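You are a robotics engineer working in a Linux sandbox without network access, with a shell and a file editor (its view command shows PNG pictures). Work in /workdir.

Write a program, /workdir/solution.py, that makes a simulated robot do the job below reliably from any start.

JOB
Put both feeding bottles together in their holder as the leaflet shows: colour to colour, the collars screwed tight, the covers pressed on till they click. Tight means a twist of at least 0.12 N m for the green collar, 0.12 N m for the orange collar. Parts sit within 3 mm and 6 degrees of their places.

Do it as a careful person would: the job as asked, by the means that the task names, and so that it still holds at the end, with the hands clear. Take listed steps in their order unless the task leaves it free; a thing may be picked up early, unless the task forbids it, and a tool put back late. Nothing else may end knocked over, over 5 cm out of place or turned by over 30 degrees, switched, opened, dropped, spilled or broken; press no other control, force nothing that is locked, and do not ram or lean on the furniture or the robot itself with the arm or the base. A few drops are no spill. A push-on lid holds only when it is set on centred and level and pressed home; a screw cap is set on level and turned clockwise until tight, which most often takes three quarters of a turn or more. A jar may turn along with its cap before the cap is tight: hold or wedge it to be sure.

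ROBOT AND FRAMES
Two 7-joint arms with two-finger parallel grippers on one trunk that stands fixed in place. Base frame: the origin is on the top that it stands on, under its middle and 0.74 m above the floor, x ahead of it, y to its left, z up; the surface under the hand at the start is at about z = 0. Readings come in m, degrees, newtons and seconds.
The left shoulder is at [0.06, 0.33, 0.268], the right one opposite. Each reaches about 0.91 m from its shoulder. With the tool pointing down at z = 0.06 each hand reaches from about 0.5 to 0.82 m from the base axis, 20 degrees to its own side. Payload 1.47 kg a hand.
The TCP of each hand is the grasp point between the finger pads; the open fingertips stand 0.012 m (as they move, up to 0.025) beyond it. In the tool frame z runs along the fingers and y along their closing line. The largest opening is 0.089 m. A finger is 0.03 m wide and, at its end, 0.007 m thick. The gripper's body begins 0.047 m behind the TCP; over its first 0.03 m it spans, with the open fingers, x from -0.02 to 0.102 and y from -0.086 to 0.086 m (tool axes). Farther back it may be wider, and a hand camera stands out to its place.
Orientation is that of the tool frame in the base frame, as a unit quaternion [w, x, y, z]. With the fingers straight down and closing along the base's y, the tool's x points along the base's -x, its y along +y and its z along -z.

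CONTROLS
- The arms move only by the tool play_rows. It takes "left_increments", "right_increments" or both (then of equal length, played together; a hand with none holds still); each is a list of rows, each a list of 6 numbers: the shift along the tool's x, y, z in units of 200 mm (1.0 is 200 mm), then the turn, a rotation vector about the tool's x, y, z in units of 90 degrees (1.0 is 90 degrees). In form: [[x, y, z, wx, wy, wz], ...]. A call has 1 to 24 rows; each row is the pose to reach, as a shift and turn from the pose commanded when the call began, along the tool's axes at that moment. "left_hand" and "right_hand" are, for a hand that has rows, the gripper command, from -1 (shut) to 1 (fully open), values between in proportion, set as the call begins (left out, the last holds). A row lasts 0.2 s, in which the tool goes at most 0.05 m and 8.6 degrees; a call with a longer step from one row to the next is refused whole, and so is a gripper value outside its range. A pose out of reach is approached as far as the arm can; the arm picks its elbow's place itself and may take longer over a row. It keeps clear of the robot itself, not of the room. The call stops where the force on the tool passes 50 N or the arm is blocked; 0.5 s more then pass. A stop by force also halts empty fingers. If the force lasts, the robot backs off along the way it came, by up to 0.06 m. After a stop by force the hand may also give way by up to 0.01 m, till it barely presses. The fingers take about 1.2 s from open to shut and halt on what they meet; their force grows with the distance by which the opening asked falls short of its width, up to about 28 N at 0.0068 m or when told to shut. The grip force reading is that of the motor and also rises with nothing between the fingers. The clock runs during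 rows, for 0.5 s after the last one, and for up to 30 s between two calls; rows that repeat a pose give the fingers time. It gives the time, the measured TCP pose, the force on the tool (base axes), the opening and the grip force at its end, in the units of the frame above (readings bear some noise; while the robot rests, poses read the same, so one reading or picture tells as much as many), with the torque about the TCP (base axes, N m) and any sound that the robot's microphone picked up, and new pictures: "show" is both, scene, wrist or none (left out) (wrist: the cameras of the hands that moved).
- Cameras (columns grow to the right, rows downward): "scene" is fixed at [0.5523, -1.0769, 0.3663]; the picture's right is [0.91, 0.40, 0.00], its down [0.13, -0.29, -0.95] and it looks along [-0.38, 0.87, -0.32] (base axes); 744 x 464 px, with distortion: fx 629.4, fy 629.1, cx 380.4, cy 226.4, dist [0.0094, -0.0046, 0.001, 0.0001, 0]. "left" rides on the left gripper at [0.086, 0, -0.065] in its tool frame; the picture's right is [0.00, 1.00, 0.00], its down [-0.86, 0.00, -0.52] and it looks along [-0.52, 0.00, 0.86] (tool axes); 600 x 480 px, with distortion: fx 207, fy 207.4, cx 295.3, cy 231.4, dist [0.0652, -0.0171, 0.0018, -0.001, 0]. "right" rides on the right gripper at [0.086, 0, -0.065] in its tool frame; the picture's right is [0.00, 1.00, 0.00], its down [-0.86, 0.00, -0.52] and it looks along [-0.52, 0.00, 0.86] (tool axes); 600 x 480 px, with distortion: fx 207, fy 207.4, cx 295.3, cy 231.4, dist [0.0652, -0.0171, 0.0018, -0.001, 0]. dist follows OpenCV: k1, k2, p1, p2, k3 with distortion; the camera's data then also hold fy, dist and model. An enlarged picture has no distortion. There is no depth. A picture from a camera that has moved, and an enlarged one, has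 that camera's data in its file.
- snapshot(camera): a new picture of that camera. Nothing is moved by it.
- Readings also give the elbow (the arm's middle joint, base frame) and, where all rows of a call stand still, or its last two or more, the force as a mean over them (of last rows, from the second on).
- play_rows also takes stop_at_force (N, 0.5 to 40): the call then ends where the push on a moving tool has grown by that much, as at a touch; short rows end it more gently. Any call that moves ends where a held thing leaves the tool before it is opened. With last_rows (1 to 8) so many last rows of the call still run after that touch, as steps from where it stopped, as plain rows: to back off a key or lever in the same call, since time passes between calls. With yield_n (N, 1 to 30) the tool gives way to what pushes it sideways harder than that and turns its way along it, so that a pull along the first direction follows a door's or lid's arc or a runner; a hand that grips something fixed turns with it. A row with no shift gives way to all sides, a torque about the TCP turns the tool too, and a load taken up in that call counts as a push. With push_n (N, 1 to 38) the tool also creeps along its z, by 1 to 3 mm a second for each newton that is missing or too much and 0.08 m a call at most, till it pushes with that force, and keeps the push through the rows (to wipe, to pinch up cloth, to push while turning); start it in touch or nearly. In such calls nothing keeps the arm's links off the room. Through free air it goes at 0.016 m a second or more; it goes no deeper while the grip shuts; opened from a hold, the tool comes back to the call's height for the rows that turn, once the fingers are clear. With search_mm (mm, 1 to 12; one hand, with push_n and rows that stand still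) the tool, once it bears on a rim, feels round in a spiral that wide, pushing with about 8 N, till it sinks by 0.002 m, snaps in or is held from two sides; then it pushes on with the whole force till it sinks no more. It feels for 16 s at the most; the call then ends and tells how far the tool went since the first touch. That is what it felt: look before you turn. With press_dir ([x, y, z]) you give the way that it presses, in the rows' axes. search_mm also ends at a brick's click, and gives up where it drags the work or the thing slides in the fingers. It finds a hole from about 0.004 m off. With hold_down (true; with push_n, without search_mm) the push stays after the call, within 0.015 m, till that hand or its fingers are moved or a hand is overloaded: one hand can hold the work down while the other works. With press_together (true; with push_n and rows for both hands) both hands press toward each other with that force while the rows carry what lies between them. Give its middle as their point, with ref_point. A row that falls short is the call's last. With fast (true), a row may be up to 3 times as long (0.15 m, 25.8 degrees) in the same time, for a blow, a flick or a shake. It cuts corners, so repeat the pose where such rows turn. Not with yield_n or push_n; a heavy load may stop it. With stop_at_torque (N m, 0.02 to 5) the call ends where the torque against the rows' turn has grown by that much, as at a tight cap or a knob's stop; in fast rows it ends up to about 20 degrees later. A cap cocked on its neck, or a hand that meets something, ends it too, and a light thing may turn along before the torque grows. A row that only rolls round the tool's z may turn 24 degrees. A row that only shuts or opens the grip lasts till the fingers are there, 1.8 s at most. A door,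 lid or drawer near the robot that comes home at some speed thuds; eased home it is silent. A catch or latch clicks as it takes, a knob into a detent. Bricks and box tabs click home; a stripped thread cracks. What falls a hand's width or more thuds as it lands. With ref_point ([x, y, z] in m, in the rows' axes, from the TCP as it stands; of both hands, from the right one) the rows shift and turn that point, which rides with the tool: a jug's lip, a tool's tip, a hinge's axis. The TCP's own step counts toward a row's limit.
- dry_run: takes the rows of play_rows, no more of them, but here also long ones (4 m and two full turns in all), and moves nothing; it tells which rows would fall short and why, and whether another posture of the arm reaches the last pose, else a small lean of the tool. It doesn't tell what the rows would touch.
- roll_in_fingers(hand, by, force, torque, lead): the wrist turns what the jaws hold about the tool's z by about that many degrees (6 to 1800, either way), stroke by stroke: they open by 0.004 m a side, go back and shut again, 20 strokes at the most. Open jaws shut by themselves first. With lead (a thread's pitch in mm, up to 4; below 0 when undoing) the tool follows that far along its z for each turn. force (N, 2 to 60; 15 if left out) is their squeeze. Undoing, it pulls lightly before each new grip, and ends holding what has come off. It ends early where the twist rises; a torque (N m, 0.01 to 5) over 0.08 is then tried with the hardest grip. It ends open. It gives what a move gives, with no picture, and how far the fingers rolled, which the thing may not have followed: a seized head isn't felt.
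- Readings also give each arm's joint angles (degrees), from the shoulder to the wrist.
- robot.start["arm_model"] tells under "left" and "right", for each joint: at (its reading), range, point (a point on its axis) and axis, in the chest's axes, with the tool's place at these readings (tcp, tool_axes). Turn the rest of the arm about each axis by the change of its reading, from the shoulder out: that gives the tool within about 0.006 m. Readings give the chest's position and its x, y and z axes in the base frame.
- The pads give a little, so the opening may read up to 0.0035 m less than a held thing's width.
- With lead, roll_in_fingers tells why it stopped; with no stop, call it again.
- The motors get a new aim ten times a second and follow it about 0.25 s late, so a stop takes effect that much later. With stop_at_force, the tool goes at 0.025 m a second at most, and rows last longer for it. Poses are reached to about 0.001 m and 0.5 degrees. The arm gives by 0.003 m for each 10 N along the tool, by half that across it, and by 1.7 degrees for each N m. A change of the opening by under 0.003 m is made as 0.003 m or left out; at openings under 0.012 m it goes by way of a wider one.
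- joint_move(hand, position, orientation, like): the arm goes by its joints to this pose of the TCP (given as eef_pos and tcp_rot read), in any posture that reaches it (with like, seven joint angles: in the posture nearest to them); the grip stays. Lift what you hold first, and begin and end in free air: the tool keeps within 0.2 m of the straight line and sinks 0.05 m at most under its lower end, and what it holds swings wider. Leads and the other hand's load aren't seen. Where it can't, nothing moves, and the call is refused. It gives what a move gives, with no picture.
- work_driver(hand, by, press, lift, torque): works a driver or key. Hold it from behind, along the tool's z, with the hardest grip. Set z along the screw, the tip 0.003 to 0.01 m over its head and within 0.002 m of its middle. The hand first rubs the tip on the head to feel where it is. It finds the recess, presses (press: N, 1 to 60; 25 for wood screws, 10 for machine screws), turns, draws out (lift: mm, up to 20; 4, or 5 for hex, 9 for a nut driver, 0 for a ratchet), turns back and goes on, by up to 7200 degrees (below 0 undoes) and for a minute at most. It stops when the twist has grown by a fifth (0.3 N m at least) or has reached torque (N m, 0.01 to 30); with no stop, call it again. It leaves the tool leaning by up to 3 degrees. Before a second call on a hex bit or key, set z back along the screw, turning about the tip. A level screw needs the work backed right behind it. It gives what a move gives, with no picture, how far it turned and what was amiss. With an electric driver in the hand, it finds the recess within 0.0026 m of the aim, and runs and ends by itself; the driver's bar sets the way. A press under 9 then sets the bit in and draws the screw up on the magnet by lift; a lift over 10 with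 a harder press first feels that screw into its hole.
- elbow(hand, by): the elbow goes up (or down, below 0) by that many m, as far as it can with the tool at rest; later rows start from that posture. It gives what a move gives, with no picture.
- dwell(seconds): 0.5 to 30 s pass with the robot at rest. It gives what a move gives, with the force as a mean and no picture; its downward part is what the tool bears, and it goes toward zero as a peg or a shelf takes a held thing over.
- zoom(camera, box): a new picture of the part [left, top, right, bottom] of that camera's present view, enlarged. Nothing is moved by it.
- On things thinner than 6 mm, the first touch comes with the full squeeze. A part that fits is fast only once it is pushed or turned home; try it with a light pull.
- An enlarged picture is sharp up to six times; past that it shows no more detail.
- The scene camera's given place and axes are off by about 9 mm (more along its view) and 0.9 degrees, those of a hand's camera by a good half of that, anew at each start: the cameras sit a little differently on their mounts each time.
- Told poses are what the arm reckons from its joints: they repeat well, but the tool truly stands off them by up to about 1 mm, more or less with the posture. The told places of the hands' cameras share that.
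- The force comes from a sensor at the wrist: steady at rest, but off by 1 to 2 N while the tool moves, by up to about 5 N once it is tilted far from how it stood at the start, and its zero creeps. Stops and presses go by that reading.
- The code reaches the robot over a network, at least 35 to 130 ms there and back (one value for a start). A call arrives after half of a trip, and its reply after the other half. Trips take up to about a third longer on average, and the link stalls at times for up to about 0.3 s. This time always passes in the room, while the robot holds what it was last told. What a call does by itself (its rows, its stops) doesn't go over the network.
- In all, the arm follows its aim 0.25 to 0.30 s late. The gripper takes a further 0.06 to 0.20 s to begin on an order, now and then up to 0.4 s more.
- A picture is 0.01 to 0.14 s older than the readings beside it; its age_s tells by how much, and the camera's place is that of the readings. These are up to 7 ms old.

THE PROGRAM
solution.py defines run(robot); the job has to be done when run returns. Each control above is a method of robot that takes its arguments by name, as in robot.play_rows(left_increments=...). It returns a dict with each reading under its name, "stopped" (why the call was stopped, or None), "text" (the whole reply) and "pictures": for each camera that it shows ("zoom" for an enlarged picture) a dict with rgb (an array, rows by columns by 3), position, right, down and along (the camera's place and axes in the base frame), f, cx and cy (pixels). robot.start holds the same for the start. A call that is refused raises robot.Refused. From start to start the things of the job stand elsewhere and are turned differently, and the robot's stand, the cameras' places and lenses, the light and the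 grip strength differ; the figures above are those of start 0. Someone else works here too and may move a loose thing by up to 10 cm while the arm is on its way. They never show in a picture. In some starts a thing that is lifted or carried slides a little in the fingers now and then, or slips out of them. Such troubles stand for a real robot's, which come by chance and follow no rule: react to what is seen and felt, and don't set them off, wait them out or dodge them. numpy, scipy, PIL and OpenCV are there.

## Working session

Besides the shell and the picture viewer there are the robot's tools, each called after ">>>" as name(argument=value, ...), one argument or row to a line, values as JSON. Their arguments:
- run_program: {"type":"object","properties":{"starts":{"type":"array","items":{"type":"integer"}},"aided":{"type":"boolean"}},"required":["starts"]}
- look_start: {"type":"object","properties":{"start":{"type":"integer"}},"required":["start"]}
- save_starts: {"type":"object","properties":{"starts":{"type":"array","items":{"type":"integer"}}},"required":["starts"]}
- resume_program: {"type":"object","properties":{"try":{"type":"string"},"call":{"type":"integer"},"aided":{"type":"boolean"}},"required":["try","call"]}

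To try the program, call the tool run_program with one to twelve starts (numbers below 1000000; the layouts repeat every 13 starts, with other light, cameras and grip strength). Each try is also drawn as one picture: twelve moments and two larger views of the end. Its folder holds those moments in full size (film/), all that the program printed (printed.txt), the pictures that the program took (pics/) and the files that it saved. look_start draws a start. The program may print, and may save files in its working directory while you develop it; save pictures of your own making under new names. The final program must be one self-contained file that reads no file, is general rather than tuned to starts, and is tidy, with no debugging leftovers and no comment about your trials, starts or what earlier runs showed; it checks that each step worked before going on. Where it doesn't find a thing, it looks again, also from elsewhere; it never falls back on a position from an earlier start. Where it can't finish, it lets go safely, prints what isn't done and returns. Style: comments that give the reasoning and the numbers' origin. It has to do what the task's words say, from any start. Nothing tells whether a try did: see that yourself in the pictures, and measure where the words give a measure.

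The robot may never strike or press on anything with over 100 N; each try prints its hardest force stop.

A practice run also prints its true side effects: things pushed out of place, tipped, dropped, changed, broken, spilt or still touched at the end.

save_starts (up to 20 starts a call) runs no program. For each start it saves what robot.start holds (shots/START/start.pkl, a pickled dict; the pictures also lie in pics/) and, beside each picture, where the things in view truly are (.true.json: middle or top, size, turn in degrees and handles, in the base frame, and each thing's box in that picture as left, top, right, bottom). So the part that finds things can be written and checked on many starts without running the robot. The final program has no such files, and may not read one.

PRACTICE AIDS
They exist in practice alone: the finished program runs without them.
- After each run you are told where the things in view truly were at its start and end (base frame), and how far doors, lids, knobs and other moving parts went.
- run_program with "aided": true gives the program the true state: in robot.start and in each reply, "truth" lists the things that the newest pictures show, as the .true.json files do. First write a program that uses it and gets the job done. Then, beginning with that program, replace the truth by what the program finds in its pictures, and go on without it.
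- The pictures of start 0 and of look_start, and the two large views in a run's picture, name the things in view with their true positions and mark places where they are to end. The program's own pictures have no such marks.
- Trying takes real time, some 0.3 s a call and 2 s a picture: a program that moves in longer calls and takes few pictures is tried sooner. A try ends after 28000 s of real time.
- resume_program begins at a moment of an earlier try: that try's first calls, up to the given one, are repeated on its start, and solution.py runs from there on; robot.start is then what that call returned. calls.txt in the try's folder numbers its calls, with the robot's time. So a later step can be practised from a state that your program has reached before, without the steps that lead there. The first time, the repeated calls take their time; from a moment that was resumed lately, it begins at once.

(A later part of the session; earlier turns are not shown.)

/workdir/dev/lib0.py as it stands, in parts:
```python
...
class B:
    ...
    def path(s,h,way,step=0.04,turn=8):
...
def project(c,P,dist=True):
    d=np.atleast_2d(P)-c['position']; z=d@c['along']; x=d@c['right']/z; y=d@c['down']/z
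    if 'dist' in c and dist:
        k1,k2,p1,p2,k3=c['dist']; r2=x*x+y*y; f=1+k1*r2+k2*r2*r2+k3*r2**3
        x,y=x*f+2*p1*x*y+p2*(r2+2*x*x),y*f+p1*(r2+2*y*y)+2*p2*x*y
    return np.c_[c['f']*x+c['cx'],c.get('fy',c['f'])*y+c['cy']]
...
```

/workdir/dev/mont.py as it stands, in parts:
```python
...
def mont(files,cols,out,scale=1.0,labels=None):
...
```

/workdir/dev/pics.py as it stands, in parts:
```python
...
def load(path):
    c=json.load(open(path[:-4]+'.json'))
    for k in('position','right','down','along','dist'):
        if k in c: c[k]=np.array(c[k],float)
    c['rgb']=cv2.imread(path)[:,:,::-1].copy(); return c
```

```bash
cd /workdir; ls; ls dev runs; cat dev/lib0.py; cat dev/e8.py; cat dev/pics.py dev/mont.py
```

```text
dev
out
pics
runs
shots
solution.py
start0
dev:
e1.py
e2.py
e3.py
e4.py
e5.py
e6.py
e7.py
e8.py
lib0.py
mont.py
pics.py
side.py

runs:
002_start1
003_start3
004_start2
005_start3
006_start1
007_start1
008_start1
009_start1
010_start1
011_start1
012_start22
012_start6
013_start26
013_start28
013_start32
013_start35
014_start35
015_start40
015_start42
015_start43
015_start44
015_start46
015_start47
015_start48
015_start49
015_start50
015_start51
import numpy as np, json, cv2, pickle, math
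from scipy.spatial.transform import Rotation as Rot
np.set_printoptions(precision=4,suppress=True,linewidth=200)
def quat_R(q): return Rot.from_quat([q[1],q[2],q[3],q[0]]).as_matrix()
def R_quat(R):
    q=Rot.from_matrix(R).as_quat(); return [float(q[3]),float(q[0]),float(q[1]),float(q[2])]
def down(yaw):
    "tool down, tool x (camera side) toward azimuth yaw"
    a=np.radians(yaw); x=np.array([np.cos(a),np.sin(a),0]); z=np.array([0,0,-1.]); return np.c_[x,np.cross(z,x),z]
def lean(R,az,ang):
    "lean so that the hand's body goes toward azimuth az"
    a=np.radians(az); ax=np.array([-np.sin(a),np.cos(a),0]); return Rot.from_rotvec(ax*np.radians(ang)).as_matrix()@R
class B:
    def __init__(s,robot):
        s.r=robot; s.last=robot.start; s.truth=robot.start.get('truth'); s.log=[]
    def call(s,name,**k):
        r=getattr(s.r,name)(**k)
        if 'left_eef_pos' in r: s.last=r
        if r.get('truth'): s.truth=r['truth']
        return r
    def pose(s,h): return np.array(s.last[h+'_eef_pos']),quat_R(s.last[h+'_tcp_rot'])
    def row(s,h,p,R):
        p0,R0=s.pose(h)
        return [float(v) for v in np.r_[R0.T@(p-p0)/0.2,Rot.from_matrix(R0.T@R).as_rotvec()/(np.pi/2)]]
    def path(s,h,way,step=0.04,turn=8):
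        p0,R0=s.pose(h); out=[]
        for p,R in way:
            p=np.array(p,float); R=R0 if R is None else R
            w=Rot.from_matrix(R0.T@R).as_rotvec()
            n=max(1,int(np.ceil(max(np.linalg.norm(p-p0)/step,np.degrees(np.linalg.norm(w))/turn))))
            for i in range(1,n+1): out.append((p0+(p-p0)*i/n,R0@Rot.from_rotvec(w*i/n).as_matrix()))
            p0,R0=p,R
        return out
    def go(s,h,way,step=0.04,turn=8,grip=None,hold=0,**k):
        P=s.path(h,way,step,turn); P+= [P[-1]]*hold
        while P:
            c,P=P[:24],P[24:]
            kk={h+'_increments':[s.row(h,*x) for x in c]}
            if grip is not None: kk[h+'_hand']=grip
            r=s.call('play_rows',**kk,**k)
            if r['stopped']: break
        return r
    def grip(s,h,g,n=1): return s.call('play_rows',**{h+'_increments':[[0]*6]*n,h+'_hand':g})
    def dry(s,h,way): return s.r.dry_run(**{h+'_increments':[s.row(h,np.array(p),R) for p,R in way]})
    def rep(s,h,tag='',r=None):
        r=r or s.last
        p,R=s.pose(h)
        ex=[l[:150] for l in r['text'].split('\n') if not l.startswith(('left_','right_','clock','chest')) and 'joints allow' not in l]
        print(f"{tag}: t={r['clock']} p={np.round(p*1000,1)} yaw={np.degrees(np.arctan2(R[1,0],R[0,0])):.1f} tilt={np.degrees(np.arccos(min(1,-R[2,2]))):.1f} F={r[h+'_ft_force']} T={r[h+'_wrist_torque']} w={r[h+'_width']} g={r[h+'_grip_force']}",ex or '')
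    def things(s,name): return [t for t in s.truth if t['name']==name]
def project(c,P,dist=True):
    d=np.atleast_2d(P)-c['position']; z=d@c['along']; x=d@c['right']/z; y=d@c['down']/z
    if 'dist' in c and dist:
        k1,k2,p1,p2,k3=c['dist']; r2=x*x+y*y; f=1+k1*r2+k2*r2*r2+k3*r2**3
        x,y=x*f+2*p1*x*y+p2*(r2+2*x*x),y*f+p1*(r2+2*y*y)+2*p2*x*y
    return np.c_[c['f']*x+c['cx'],c.get('fy',c['f'])*y+c['cy']]
def zoom_at(b,cam,c,P,times=6):
    u,v=project(c,np.array(P))[0]; H,W=c['rgb'].shape[:2]; w,h=W/times/2,H/times/2
    u=np.clip(u,w,W-w); v=np.clip(v,h,H-h)
    r=b.call('zoom',camera=cam,box=[int(u-w),int(v-h),int(u+w),int(v+h)]); return r['pictures']['zoom']
S=np.array([0.06,-0.33,0]); Z=np.array([0,0,1.])
def cyl(r,az,z,rel=0,L=0):
    a=np.radians(az); return S+r*np.array([np.cos(a),np.sin(a),0])+z*Z, lean(down(az+rel),az+rel,L)
class D(B):
    cmd=None
    def pose(s,h): return s.cmd if h=='right' and s.cmd else B.pose(s,h)
    def mv(s,way,step=0.06,turn=14,**k):
        P=s.path('right',way,step,turn); P+=[P[-1]]
        r=s.call('play_rows',right_increments=[s.row('right',*x) for x in P],fast=True,**k); s.cmd=P[-1]
        if 'out of reach' in r['text'] or r['stopped']: print(r['text'][-300:]); s.cmd=B.pose(s,'right')
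        return r
def run(robot):
    b=D(robot); h='right'; seen={}; out=[]
    def note(tag,c):
        for t in b.truth: seen[(t['name'],tuple(np.round(t['centre'],2)))]=t
        out.append(dict(tag=tag,cam=c,cmd=b.cmd,meas=B.pose(b,h),joints=b.last['right_joint angles'],width=b.last['right_width']))
    note('start',robot.start['pictures'][h])
    pl,Rl=b.pose('left'); pr,Rr=b.pose('right')
    L=b.path('left',[(pl*[1,1,0]+0.42*Z,Rl),(np.array([0.33,0.25,0.42]),Rl)],0.048)
    Rr_=b.path('right',[(pr*[1,1,0]+0.36*Z,Rr)],0.048); Rr_+=[Rr_[-1]]*(len(L)-len(Rr_))
    b.call('play_rows',left_increments=[b.row('left',*x) for x in L],right_increments=[b.row('right',*x) for x in Rr_])
    p,R=cyl(0.36,-25,0.36)
    b.call('joint_move',hand=h,position=p.tolist(),orientation=R_quat(R),like=[-25,-20,0,120,0,80,0]); b.cmd=(p,R)
    for v in ((0.2,130,0.22,0,0),(0.22,90,0.24,0,0),(0.28,55,0.30),(0.30,15,0.30),(0.38,-25,0.28))[::-1]:
        note('survey',b.mv([cyl(*v)],show='wrist')['pictures'][h])
    p=np.array([t for t in seen.values() if t['name']=='orange collar'][0]['centre'])*[1,1,0]
    az=np.degrees(np.arctan2(*(p-S)[1::-1]))
    b.mv([cyl(0.22,90,0.26),cyl(0.25,45,0.26),cyl(0.28,0,0.26),(p+0.22*Z,down(az))])
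    c0=robot.start['pictures'][h]
    def cam():
        q,R=b.cmd
        return dict(c0,position=q+R@[0.086,0,-0.0642],right=R@[0,1,0],down=R@[-0.856,0,-0.517],along=R@[-0.517,0,0.856])
    for rel,z,dx,dy in ((0,0.22,0,0),(110,0.22,-0.05,0.06),(110,0.14,0,0),(0,0.14,-0.04,-0.06),(-110,0.14,0,0),(0,0.14,0,0)):
        R=down(az+rel)
        b.mv([(p+z*Z+R@[dx,dy,0],R)],turn=18); note('cal',zoom_at(b,h,cam(),p+0.011*Z,5))
    for d in ((0.002,0,0),(0,0.002,0),(0,0,0),(0,0,-0.03),(0.0004,0,-0.03),(0,0,0)):
        b.mv([(p+0.14*Z+d,R)],step=0.03); note('small',zoom_at(b,h,cam(),p+0.011*Z,5))
    pickle.dump((out,list(seen.values())),open('data.pkl','wb'))
import json,cv2,numpy as np
def load(path):
    c=json.load(open(path[:-4]+'.json'))
    for k in('position','right','down','along','dist'):
        if k in c: c[k]=np.array(c[k],float)
    c['rgb']=cv2.imread(path)[:,:,::-1].copy(); return c
import sys,cv2,numpy as np
def mont(files,cols,out,scale=1.0,labels=None):
    ims=[cv2.imread(f) if isinstance(f,str) else f for f in files]
    h=max(i.shape[0] for i in ims); w=max(i.shape[1] for i in ims)
    rows=(len(ims)+cols-1)//cols
    M=np.zeros((rows*h,cols*w,3),np.uint8)
    for k,i in enumerate(ims):
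        i=i.copy()
        if labels: cv2.putText(i,str(labels[k]),(5,22),0,0.7,(0,255,255),2)
        M[k//cols*h:k//cols*h+i.shape[0],k%cols*w:k%cols*w+i.shape[1]]=i
    if scale!=1: M=cv2.resize(M,None,fx=scale,fy=scale,interpolation=cv2.INTER_AREA if scale<1 else cv2.INTER_CUBIC)
    cv2.imwrite(out,M)
if __name__=='__main__':
    mont(sys.argv[4:],int(sys.argv[2]),sys.argv[1],float(sys.argv[3]),[f.split('/')[-1][:-4] for f in sys.argv[4:]])
```

```bash
cd /workdir; ls runs/015_start40 runs/015_start40/pics; cat runs/015_start40/pics/$(ls runs/015_start40/pics | grep json | tail -1)
```

```text
runs/015_start40:
calls.txt
data.pkl
film
film.png
pics
printed.txt
solution.py

runs/015_start40/pics:
000_left.json
000_left.png
000_right.json
000_right.png
000_scene.json
000_scene.png
004_right.json
004_right.png
005_right.json
005_right.png
006_right.json
006_right.png
007_right.json
007_right.png
009_right.json
009_right.png
013_zoom.json
013_zoom.png
015_zoom.json
015_zoom.png
017_zoom.json
017_zoom.png
020_zoom.json
020_zoom.png
022_zoom.json
022_zoom.png
024_zoom.json
024_zoom.png
027_zoom.json
027_zoom.png
029_zoom.json
029_zoom.png
031_zoom.json
031_zoom.png
033_zoom.json
033_zoom.png
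035_zoom.json
035_zoom.png
038_zoom.json
038_zoom.png
{"position": [0.4254, -0.5741, 0.2048], "right": [-0.5581, -0.8297, 0.0022], "down": [-0.711, 0.4796, 0.5143], "along": [-0.4277, 0.2855, -0.8576], "f": 1039.9, "cx": 301.1, "cy": 370.5, "age_s": 0.029}
```

```bash
cd /workdir; python3 dev/mont.py out/m1.png 3 0.8 runs/015_start40/pics/00[4-9]_right.png runs/015_start40/pics/013_zoom.png; python3 - <<'E'
import pickle,numpy as np
np.set_printoptions(precision=4,suppress=True,linewidth=200)
out,th=pickle.load(open('runs/015_start40/data.pkl','rb'))
for t in th: print(t)
for o in out: print(o['tag'],{k:(v if k!='rgb' else v.shape) for k,v in o['cam'].items() if k in('position','f','cx','cy','rgb')},o['cmd'][0] if o['cmd'] else None,o['meas'][0])
E
```

```text
{'name': 'bottle holder', 'centre': [0.248, -0.311, 0.017], 'size': [0.2, 0.09, 0.034], 'yaw': -31.0, 'tilt': 0, 'foot_top_z': [0.0, 0.034]}
{'name': 'green feeding bottle', 'centre': [0.279, -0.12, 0.056], 'size': [0.052, 0.052, 0.112], 'yaw': -61.0, 'tilt': 0, 'foot_top_z': [0.0, 0.112]}
{'name': 'vent tube', 'centre': [0.372, -0.203, 0.059], 'size': [0.035, 0.035, 0.101], 'yaw': -57.0, 'tilt': 0, 'foot_top_z': [0.008, 0.109]}
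{'name': 'teat', 'centre': [0.111, -0.173, 0.021], 'size': [0.035, 0.035, 0.042], 'yaw': -55.0, 'tilt': 0, 'foot_top_z': [0.0, 0.042]}
{'name': 'orange feeding bottle', 'centre': [0.437, -0.434, 0.056], 'size': [0.052, 0.052, 0.112], 'yaw': -44.0, 'tilt': 0, 'foot_top_z': [0.0, 0.112]}
{'name': 'vent tube', 'centre': [0.411, -0.261, 0.059], 'size': [0.035, 0.035, 0.101], 'yaw': -57.0, 'tilt': 0, 'foot_top_z': [0.008, 0.109]}
{'name': 'teat', 'centre': [0.247, -0.487, 0.021], 'size': [0.035, 0.035, 0.042], 'yaw': -78.0, 'tilt': 0, 'foot_top_z': [0.0, 0.042]}
{'name': 'green collar', 'centre': [0.017, -0.119, 0.011], 'size': [0.047, 0.047, 0.022], 'yaw': 68.0, 'tilt': 0, 'foot_top_z': [0.0, 0.022]}
{'name': 'green teat cover', 'centre': [0.173, -0.112, 0.023], 'size': [0.05, 0.05, 0.046], 'yaw': 51.0, 'tilt': 0, 'foot_top_z': [0.0, 0.047]}
{'name': 'orange collar', 'centre': [0.355, -0.527, 0.011], 'size': [0.047, 0.047, 0.022], 'yaw': 43.0, 'tilt': 0, 'foot_top_z': [0.0, 0.022]}
{'name': 'orange teat cover', 'centre': [0.534, -0.492, 0.023], 'size': [0.05, 0.05, 0.046], 'yaw': 82.0, 'tilt': 0, 'foot_top_z': [0.0, 0.047]}
{'name': 'feeding bottle leaflet', 'centre': [0.458, -0.049, 0.133], 'size': [0.42, 0.193, 0.265], 'yaw': -47.0, 'tilt': 0, 'foot_top_z': [0.0, 0.265]}
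{'name': 'drying stand', 'centre': [0.391, -0.232, 0.022], 'size': [0.13, 0.06, 0.044], 'yaw': -57.0, 'tilt': 0, 'foot_top_z': [0.0, 0.044]}
start {'position': array([ 0.3207, -0.4937,  0.3389]), 'f': 207.0, 'cx': 295.3, 'cy': 231.4, 'rgb': (480, 600, 3)} None [ 0.4074 -0.4944  0.2748]
survey {'position': array([ 0.4822, -0.5262,  0.3442]), 'f': 207.0, 'cx': 295.3, 'cy': 231.4, 'rgb': (480, 600, 3)} [ 0.4044 -0.4906  0.28  ] [ 0.4046 -0.4905  0.28  ]
survey {'position': array([ 0.4319, -0.2291,  0.3645]), 'f': 207.0, 'cx': 295.3, 'cy': 231.4, 'rgb': (480, 600, 3)} [ 0.3498 -0.2524  0.3   ] [ 0.3491 -0.2518  0.3004]
survey {'position': array([ 0.2688, -0.0295,  0.3643]), 'f': 207.0, 'cx': 295.3, 'cy': 231.4, 'rgb': (480, 600, 3)} [ 0.2206 -0.1006  0.3   ] [ 0.2201 -0.1006  0.2999]
survey {'position': array([ 0.0593, -0.0234,  0.304 ]), 'f': 207.0, 'cx': 295.3, 'cy': 231.4, 'rgb': (480, 600, 3)} [ 0.06 -0.11  0.24] [ 0.0598 -0.1104  0.2401]
survey {'position': array([-0.1252, -0.1102,  0.2838]), 'f': 207.0, 'cx': 295.3, 'cy': 231.4, 'rgb': (480, 600, 3)} [-0.0686 -0.1768  0.22  ] [-0.0687 -0.177   0.2199]
cal {'position': array([ 0.4255, -0.5743,  0.2842]), 'f': 1040.7, 'cx': 301.1, 'cy': 494.4, 'rgb': (479, 600, 3)} [ 0.355 -0.527  0.22 ] [ 0.3546 -0.5271  0.2196]
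cal {'position': array([ 0.4211, -0.5051,  0.2834]), 'f': 1053.8, 'cx': 550.5, 'cy': 699.2, 'rgb': (479, 600, 3)} [ 0.4014 -0.5898  0.22  ] [ 0.4014 -0.5899  0.2196]
cal {'position': array([ 0.3741, -0.4431,  0.2045]), 'f': 1039.9, 'cx': 301.1, 'cy': 370.5, 'rgb': (479, 600, 3)} [ 0.355 -0.527  0.14 ] [ 0.3544 -0.5273  0.1401]
cal {'position': array([ 0.4262, -0.5019,  0.2036]), 'f': 1049.8, 'cx': -27.3, 'cy': 575.3, 'rgb': (479, 600, 3)} [ 0.3551 -0.4549  0.14  ] [ 0.3548 -0.4546  0.1394]
cal {'position': array([ 0.285 , -0.5774,  0.2047]), 'f': 1039.9, 'cx': 301.1, 'cy': 370.5, 'rgb': (479, 600, 3)} [ 0.355 -0.527  0.14 ] [ 0.3553 -0.5269  0.1402]
cal {'position': array([ 0.4259, -0.5747,  0.2047]), 'f': 1039.9, 'cx': 301.1, 'cy': 370.5, 'rgb': (479, 600, 3)} [ 0.355 -0.527  0.14 ] [ 0.3553 -0.5271  0.1401]
small {'position': array([ 0.4279, -0.5739,  0.2046]), 'f': 1039.9, 'cx': 296.2, 'cy': 365.6, 'rgb': (479, 600, 3)} [ 0.357 -0.527  0.14 ] [ 0.3571 -0.5263  0.14  ]
small {'position': array([ 0.426 , -0.5723,  0.2047]), 'f': 1039.9, 'cx': 296.2, 'cy': 375.5, 'rgb': (479, 600, 3)} [ 0.355 -0.525  0.14 ] [ 0.3551 -0.525   0.1401]
small {'position': array([ 0.4254, -0.5741,  0.2046]), 'f': 1039.9, 'cx': 301.1, 'cy': 370.5, 'rgb': (479, 600, 3)} [ 0.355 -0.527  0.14 ] [ 0.3546 -0.5266  0.1401]
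small {'position': array([ 0.4247, -0.5739,  0.1744]), 'f': 1037.3, 'cx': 301.1, 'cy': 300.9, 'rgb': (479, 600, 3)} [ 0.355 -0.527  0.11 ] [ 0.3541 -0.5267  0.11  ]
small {'position': array([ 0.4262, -0.5745,  0.1746]), 'f': 1037.3, 'cx': 301.1, 'cy': 300.9, 'rgb': (479, 600, 3)} [ 0.3554 -0.527   0.11  ] [ 0.3555 -0.5267  0.1101]
small {'position': array([ 0.4254, -0.5741,  0.2048]), 'f': 1039.9, 'cx': 301.1, 'cy': 370.5, 'rgb': (479, 600, 3)} [ 0.355 -0.527  0.14 ] [ 0.3546 -0.5267  0.1404]
```

View /workdir/out/m1.png

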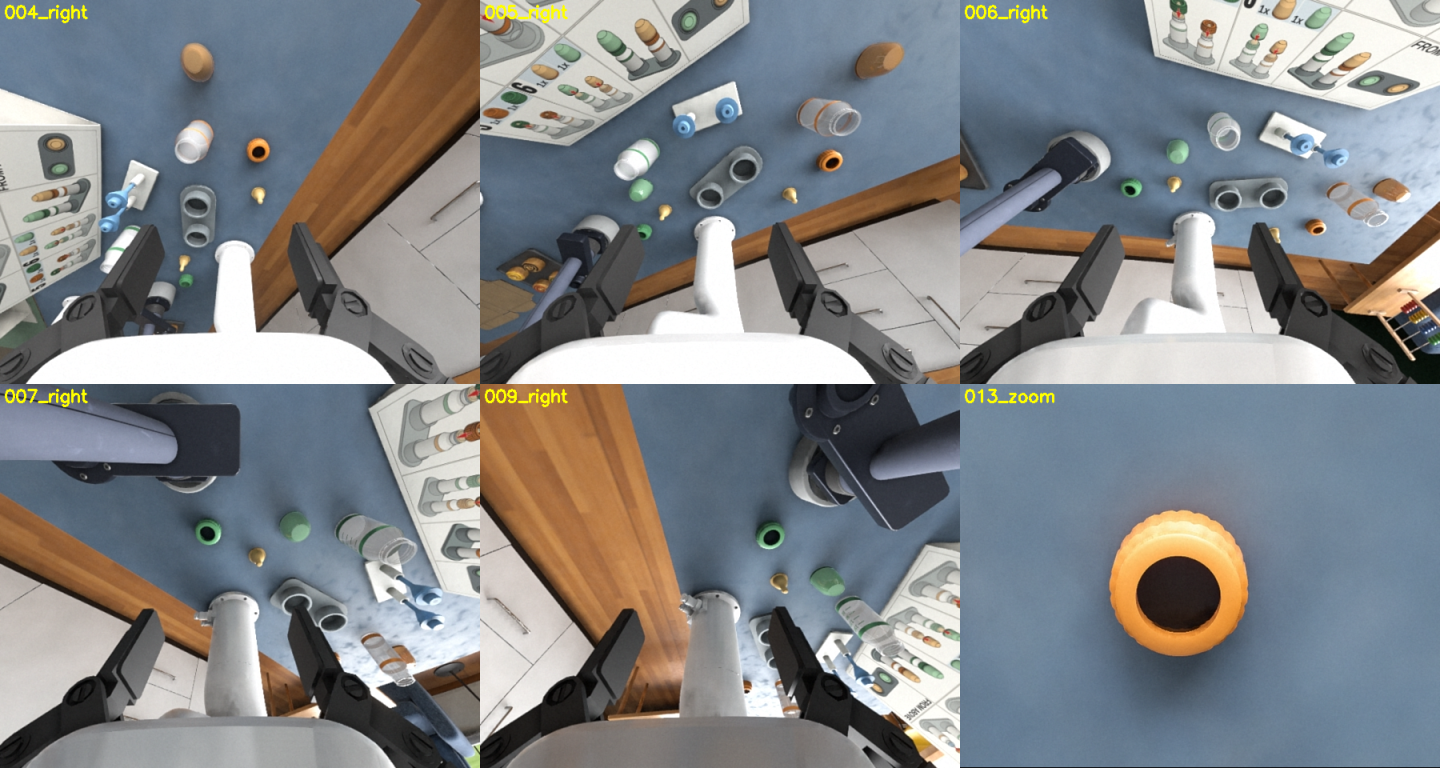

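```bash
cd /workdir; cat > dev/cal1.py <<'E'
import pickle,numpy as np,cv2,glob
from scipy.spatial.transform import Rotation as Rot
from scipy.optimize import least_squares
np.set_printoptions(precision=2,suppress=True,linewidth=200)
def T(p,R):
    M=np.eye(4); M[:3,:3]=R; M[:3,3]=p; return M
M0=T([0.086,0,-0.0642],np.array([[0,1,0],[-0.856,0,-0.517],[-0.517,0,0.856]]).T)
M0[:3,:3]=Rot.from_matrix(M0[:3,:3]).as_matrix()
def hole(c):
    im=c['rgb'].astype(np.float32); m=((im[...,0]-im[...,2])>60).astype(np.uint8)
    n,l,st,ce=cv2.connectedComponentsWithStats(m); 
    best=None
    cs,h=cv2.findContours(m,cv2.RETR_CCOMP,cv2.CHAIN_APPROX_NONE)
    cs=[k for k,hh in zip(cs,h[0]) if hh[3]>=0]; k=max(cs,key=cv2.contourArea)
    (x,y),(a,b),an=cv2.fitEllipse(k); th=np.linspace(0,2*np.pi,90,endpoint=False); an=np.radians(an)
    Rm=np.array([[np.cos(an),-np.sin(an)],[np.sin(an),np.cos(an)]])
    P=np.c_[a/2*np.cos(th),b/2*np.sin(th)]@Rm.T+[x,y]; N=np.c_[np.cos(th)/a,np.sin(th)/b]@Rm.T; N/=np.linalg.norm(N,axis=1)[:,None]
    t=np.arange(-4,14,0.5); g=cv2.GaussianBlur(im[...,0],(0,0),0.8)
    S=P[:,None]+N[:,None]*t[None,:,None]; v=cv2.remap(g,S[...,0].astype(np.float32),S[...,1].astype(np.float32),cv2.INTER_CUBIC)
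    d=v[:,2:]-v[:,:-2]; i=np.clip(d.argmax(1),1,d.shape[1]-2); r=np.arange(len(i))
    a_,b_,c_=d[r,i-1],d[r,i],d[r,i+1]; tt=t[1:-1][i]+0.5*np.clip(0.5*(a_-c_)/(a_-2*b_+c_-1e-9),-1,1)
    E=P+N*tt[:,None]; return np.c_[(E[:,0]-c['cx'])/c['f'],(E[:,1]-c['cy'])/c['f'],np.ones(len(E))]
for f in sorted(glob.glob('runs/015_start*/data.pkl')):
    out,th=pickle.load(open(f,'rb')); o=[x for x in out if x['tag'] in('cal','small')]
    rays=[hole(x['cam']) for x in o]; tr=np.array([t for t in th if t['name']=='orange collar'][0]['centre'])
    print(f[5:16])
    for src in ('cmd','cam','meas'):
        def tool(x):
            if src=='cam':
                c=x['cam']; return T(c['position'],Rot.from_matrix(np.c_[c['right'],c['down'],c['along']]).as_matrix())@np.linalg.inv(M0)
            return T(*x[src])
        tools=[tool(x) for x in o]
        def hits(q,k):
            C=tools[k]@M0@T(q[:3]*1e-3,Rot.from_rotvec(np.radians(q[3:6])).as_matrix()); d=rays[k]@C[:3,:3].T
            return (C[:3,3]+d*((0.022-C[2,3])/d[:,2])[:,None])[:,:2]*1e3-tr[:2]*1e3
        def res(q): return np.r_[np.concatenate([np.linalg.norm(hits(q,k)-q[6:8],axis=1)-q[8] for k in range(6)])/5,q[:3]/50,q[3:6]/5]
        q=least_squares(res,np.r_[np.zeros(8),14],loss='soft_l1',f_scale=0.1).x
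        e=np.array([least_squares(lambda c:np.linalg.norm(hits(q,k)-c[:2],axis=1)-c[2],[0,0,14],loss='soft_l1',f_scale=0.05).x-q[6:9] for k in range(12)])
        print(' ',src,q,'cal rms %.2f small rms %.2f sd %.2f'%(np.sqrt((e[:6,:2]**2).mean()),np.sqrt((e[6:,:2]**2).mean()),e[5:,:2].std(0).mean()))
E
python3 dev/cal1.py
```

```text
015_start40
  cmd [ 9.93 -3.69 -8.5  -0.73 -0.69  1.02  0.03  0.21 13.57] cal rms 0.36 small rms 0.73 sd 0.41
  cam [ 7.5  -1.21 -8.85 -0.13  0.02  0.69 -0.9   0.46 13.58] cal rms 0.26 small rms 0.33 sd 0.11
  meas [ 8.19 -1.87 -9.15 -0.23 -0.14  0.65  0.07 -0.16 13.58] cal rms 0.36 small rms 0.30 sd 0.18
015_start42
  cmd [ 0.81 -2.42 -2.37 -0.75  0.68 -0.26  1.36 -0.88 13.84] cal rms 0.19 small rms 0.37 sd 0.29
  cam [ 2.75 -1.96 -0.45 -0.55  0.19 -0.17  2.11 -0.79 13.69] cal rms 0.30 small rms 0.52 sd 0.16
  meas [ 2.7  -1.35 -0.15 -0.29  0.29 -0.4   1.21 -0.63 13.68] cal rms 0.30 small rms 0.51 sd 0.16
015_start43
  cmd [ 0.07 -2.67 -5.03 -0.24  0.64  0.02  0.74 -0.92 13.53] cal rms 0.33 small rms 0.60 sd 0.41
  cam [-0.53 -1.65 -6.84 -0.14  0.85 -0.34  0.32 -0.58 13.66] cal rms 0.34 small rms 0.28 sd 0.07
  meas [-0.42 -2.07 -6.93 -0.21  0.78 -0.2   0.42 -0.83 13.65] cal rms 0.29 small rms 0.45 sd 0.12
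015_start44
  cmd [ 0.32  2.8   2.33 -0.56  0.22 -0.32  0.32 -0.33 13.78] cal rms 0.28 small rms 0.56 sd 0.33
  cam [ 2.7   3.48  3.73 -0.3  -0.3  -0.61  0.1  -1.12 13.72] cal rms 0.29 small rms 0.48 sd 0.11
  meas [ 2.79  3.49  2.94 -0.29 -0.28 -0.75  0.41 -0.52 13.75] cal rms 0.22 small rms 0.43 sd 0.17
015_start46
  cmd [ 2.09  2.82  1.86  0.03  1.11  0.19  1.2  -0.5  13.61] cal rms 0.31 small rms 0.39 sd 0.34
  cam [ 4.28  2.83  1.25 -0.06  0.53  0.39  1.51 -0.1  13.62] cal rms 0.31 small rms 0.31 sd 0.13
  meas [ 5.06  2.64  1.5  -0.01  0.35  0.27  0.61 -0.13 13.61] cal rms 0.30 small rms 0.46 sd 0.10
015_start47
  cmd [ 1.95  1.1  -5.11 -0.16  0.1  -0.26  1.01 -0.56 13.65] cal rms 0.24 small rms 0.78 sd 0.35
  cam [ 2.61  1.43 -5.78 -0.15 -0.23 -0.05  0.97 -1.15 13.68] cal rms 0.30 small rms 0.54 sd 0.10
  meas [ 1.34  1.91 -5.33  0.1   0.09 -0.14  1.12 -0.41 13.63] cal rms 0.29 small rms 0.49 sd 0.15
015_start48
  cmd [ 1.5   0.54 -0.69 -0.69  0.45 -0.46  0.64 -0.52 13.59] cal rms 0.50 small rms 0.34 sd 0.23
  cam [ 2.33  0.25  0.66 -0.77  0.23 -0.38  1.62 -0.87 13.57] cal rms 0.33 small rms 0.50 sd 0.19
  meas [ 3.22 -0.24  0.26 -0.87  0.03 -0.44  0.41 -0.46 13.6 ] cal rms 0.27 small rms 0.36 sd 0.18
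015_start49
  cmd [-0.71  4.24 -5.36  0.45  0.49 -0.61  0.99 -1.06 13.64] cal rms 0.32 small rms 0.34 sd 0.24
  cam [ 0.35  3.79 -4.78  0.27  0.03 -0.03 -0.41 -0.09 13.66] cal rms 0.26 small rms 0.53 sd 0.15
  meas [ 0.52  4.46 -4.41  0.54  0.11 -0.35  0.5  -0.92 13.59] cal rms 0.41 small rms 0.56 sd 0.17
015_start50
  cmd [ 0.76  1.48  9.47  0.47  0.19 -0.45  0.83 -0.24 13.57] cal rms 0.27 small rms 0.30 sd 0.27
  cam [ 2.03  0.32  9.06  0.02 -0.18 -0.    1.51  0.09 13.56] cal rms 0.21 small rms 0.17 sd 0.12
  meas [ 1.8   0.33  9.22  0.1  -0.1  -0.13  0.62 -0.3  13.54] cal rms 0.23 small rms 0.12 sd 0.07
015_start51
  cmd [-1.77 -3.55 -1.42  0.18  0.46 -0.6   0.45 -0.06 13.5 ] cal rms 0.25 small rms 0.40 sd 0.23
  cam [-1.51 -4.59 -2.11 -0.2   0.31  0.19  0.99  0.55 13.53] cal rms 0.23 small rms 0.44 sd 0.19
  meas [-1.94 -5.39 -3.24 -0.41  0.44  0.21  0.01  0.11 13.58] cal rms 0.31 small rms 0.54 sd 0.16
```

```bash
cd /workdir
cat > dev/col1.py <<'E'
import pickle,numpy as np,cv2,glob,sys
sys.path.insert(0,'dev')
from lib0 import project
from mont import mont
np.set_printoptions(precision=2,suppress=True,linewidth=200)
S={}
tiles=[]
for f in sorted(glob.glob('runs/015_start*/data.pkl')):
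    out,th=pickle.load(open(f,'rb'))
    row=[]
    for x in out[1:6]:
        c=x['cam']; im=c['rgb'].astype(float)+4
        g=np.array([(0.06+r*np.cos(a),-0.33+r*np.sin(a),0) for r in np.arange(.1,.45,.02) for a in np.radians(np.arange(-30,100,3))])
        uv=project(c,g).round().astype(int); ok=(uv[:,0]>0)&(uv[:,0]<600)&(uv[:,1]>0)&(uv[:,1]<280)
        px=im[uv[ok,1],uv[ok,0]]; px=px[px[:,2]>px[:,0]*1.1]; tab=np.median(px,0); S.setdefault('tab',[]).append(tab)
        for t in th:
            n=t['name']; p=np.array(t['centre']); 
            if n=='vent tube': p[2]=0.1
            if 'collar' in n:
                p[2]=0.016; d=c['position']-p; d[2]=0; p=p+d/np.linalg.norm(d)*0.02
            if n=='bottle holder': p[2]=0.012
            if n=='drying stand': p[2]=0.008
            u,v=project(c,p)[0].round().astype(int)
            if 20<u<580 and 10<v<270 and np.linalg.norm(p-c['position'])<0.45:
                q=np.median(im[v-1:v+2,u-1:u+2].reshape(-1,3),0); l=np.log(q/tab)
                S.setdefault(n,[]).append([l[0]-l[1],l[2]-l[1],l[1]])
    tiles.append(out[2]['cam']['rgb'][:330,:,::-1])
for n,v in S.items(): print(n.ljust(24),len(v),*[np.percentile(v,p,axis=0) for p in (5,50,95)])
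mont(tiles[1:],3,'out/m1.png',0.85)
E
python3 dev/col1.py
```

```text
tab                      50 [69.   80.25 89.03] [ 93.5 112.  130.5] [113.55 134.55 153.55]
orange feeding bottle    22 [ 0.15 -0.45  0.14] [ 0.17 -0.13  0.42] [ 0.27 -0.11  0.83]
vent tube                53 [-0.21 -0.06 -0.19] [-0.13  0.06  0.4 ] [0.01 0.12 0.75]
teat                     45 [ 0.16 -0.61 -0.16] [ 0.3  -0.49  0.47] [ 0.35 -0.22  0.88]
orange collar            12 [ 0.32 -0.96 -0.1 ] [ 0.6  -0.9   0.31] [ 0.65 -0.55  0.67]
orange teat cover        16 [ 0.38 -0.57 -0.13] [ 0.43 -0.52  0.28] [ 0.47 -0.42  0.37]
bottle holder            19 [ 0.09 -0.13 -0.27] [ 0.11 -0.12 -0.11] [ 0.13 -0.1   0.05]
green feeding bottle     34 [-0.33 -0.42 -0.12] [ 0.15 -0.14  0.33] [ 0.18 -0.12  0.94]
green teat cover         31 [-0.2  -0.41 -0.08] [-0.09 -0.34  0.37] [-0.03 -0.27  0.73]
drying stand             24 [-0.19 -0.17 -0.13] [ 0.15 -0.14  0.52] [0.17 0.11 0.63]
green collar             28 [-0.38 -0.54 -0.68] [-0.31 -0.46  0.04] [-0.22 -0.4   0.34]
feeding bottle leaflet   5 [ 0.16 -0.19  0.35] [ 0.18 -0.19  0.54] [ 0.18 -0.18  0.6 ]
cheese whirl             1 [ 0.07 -0.01 -0.03] [ 0.07 -0.01 -0.03] [ 0.07 -0.01 -0.03]
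small baking tray        1 [-0.04  0.02 -0.18] [-0.04  0.02 -0.18] [-0.04  0.02 -0.18]
```

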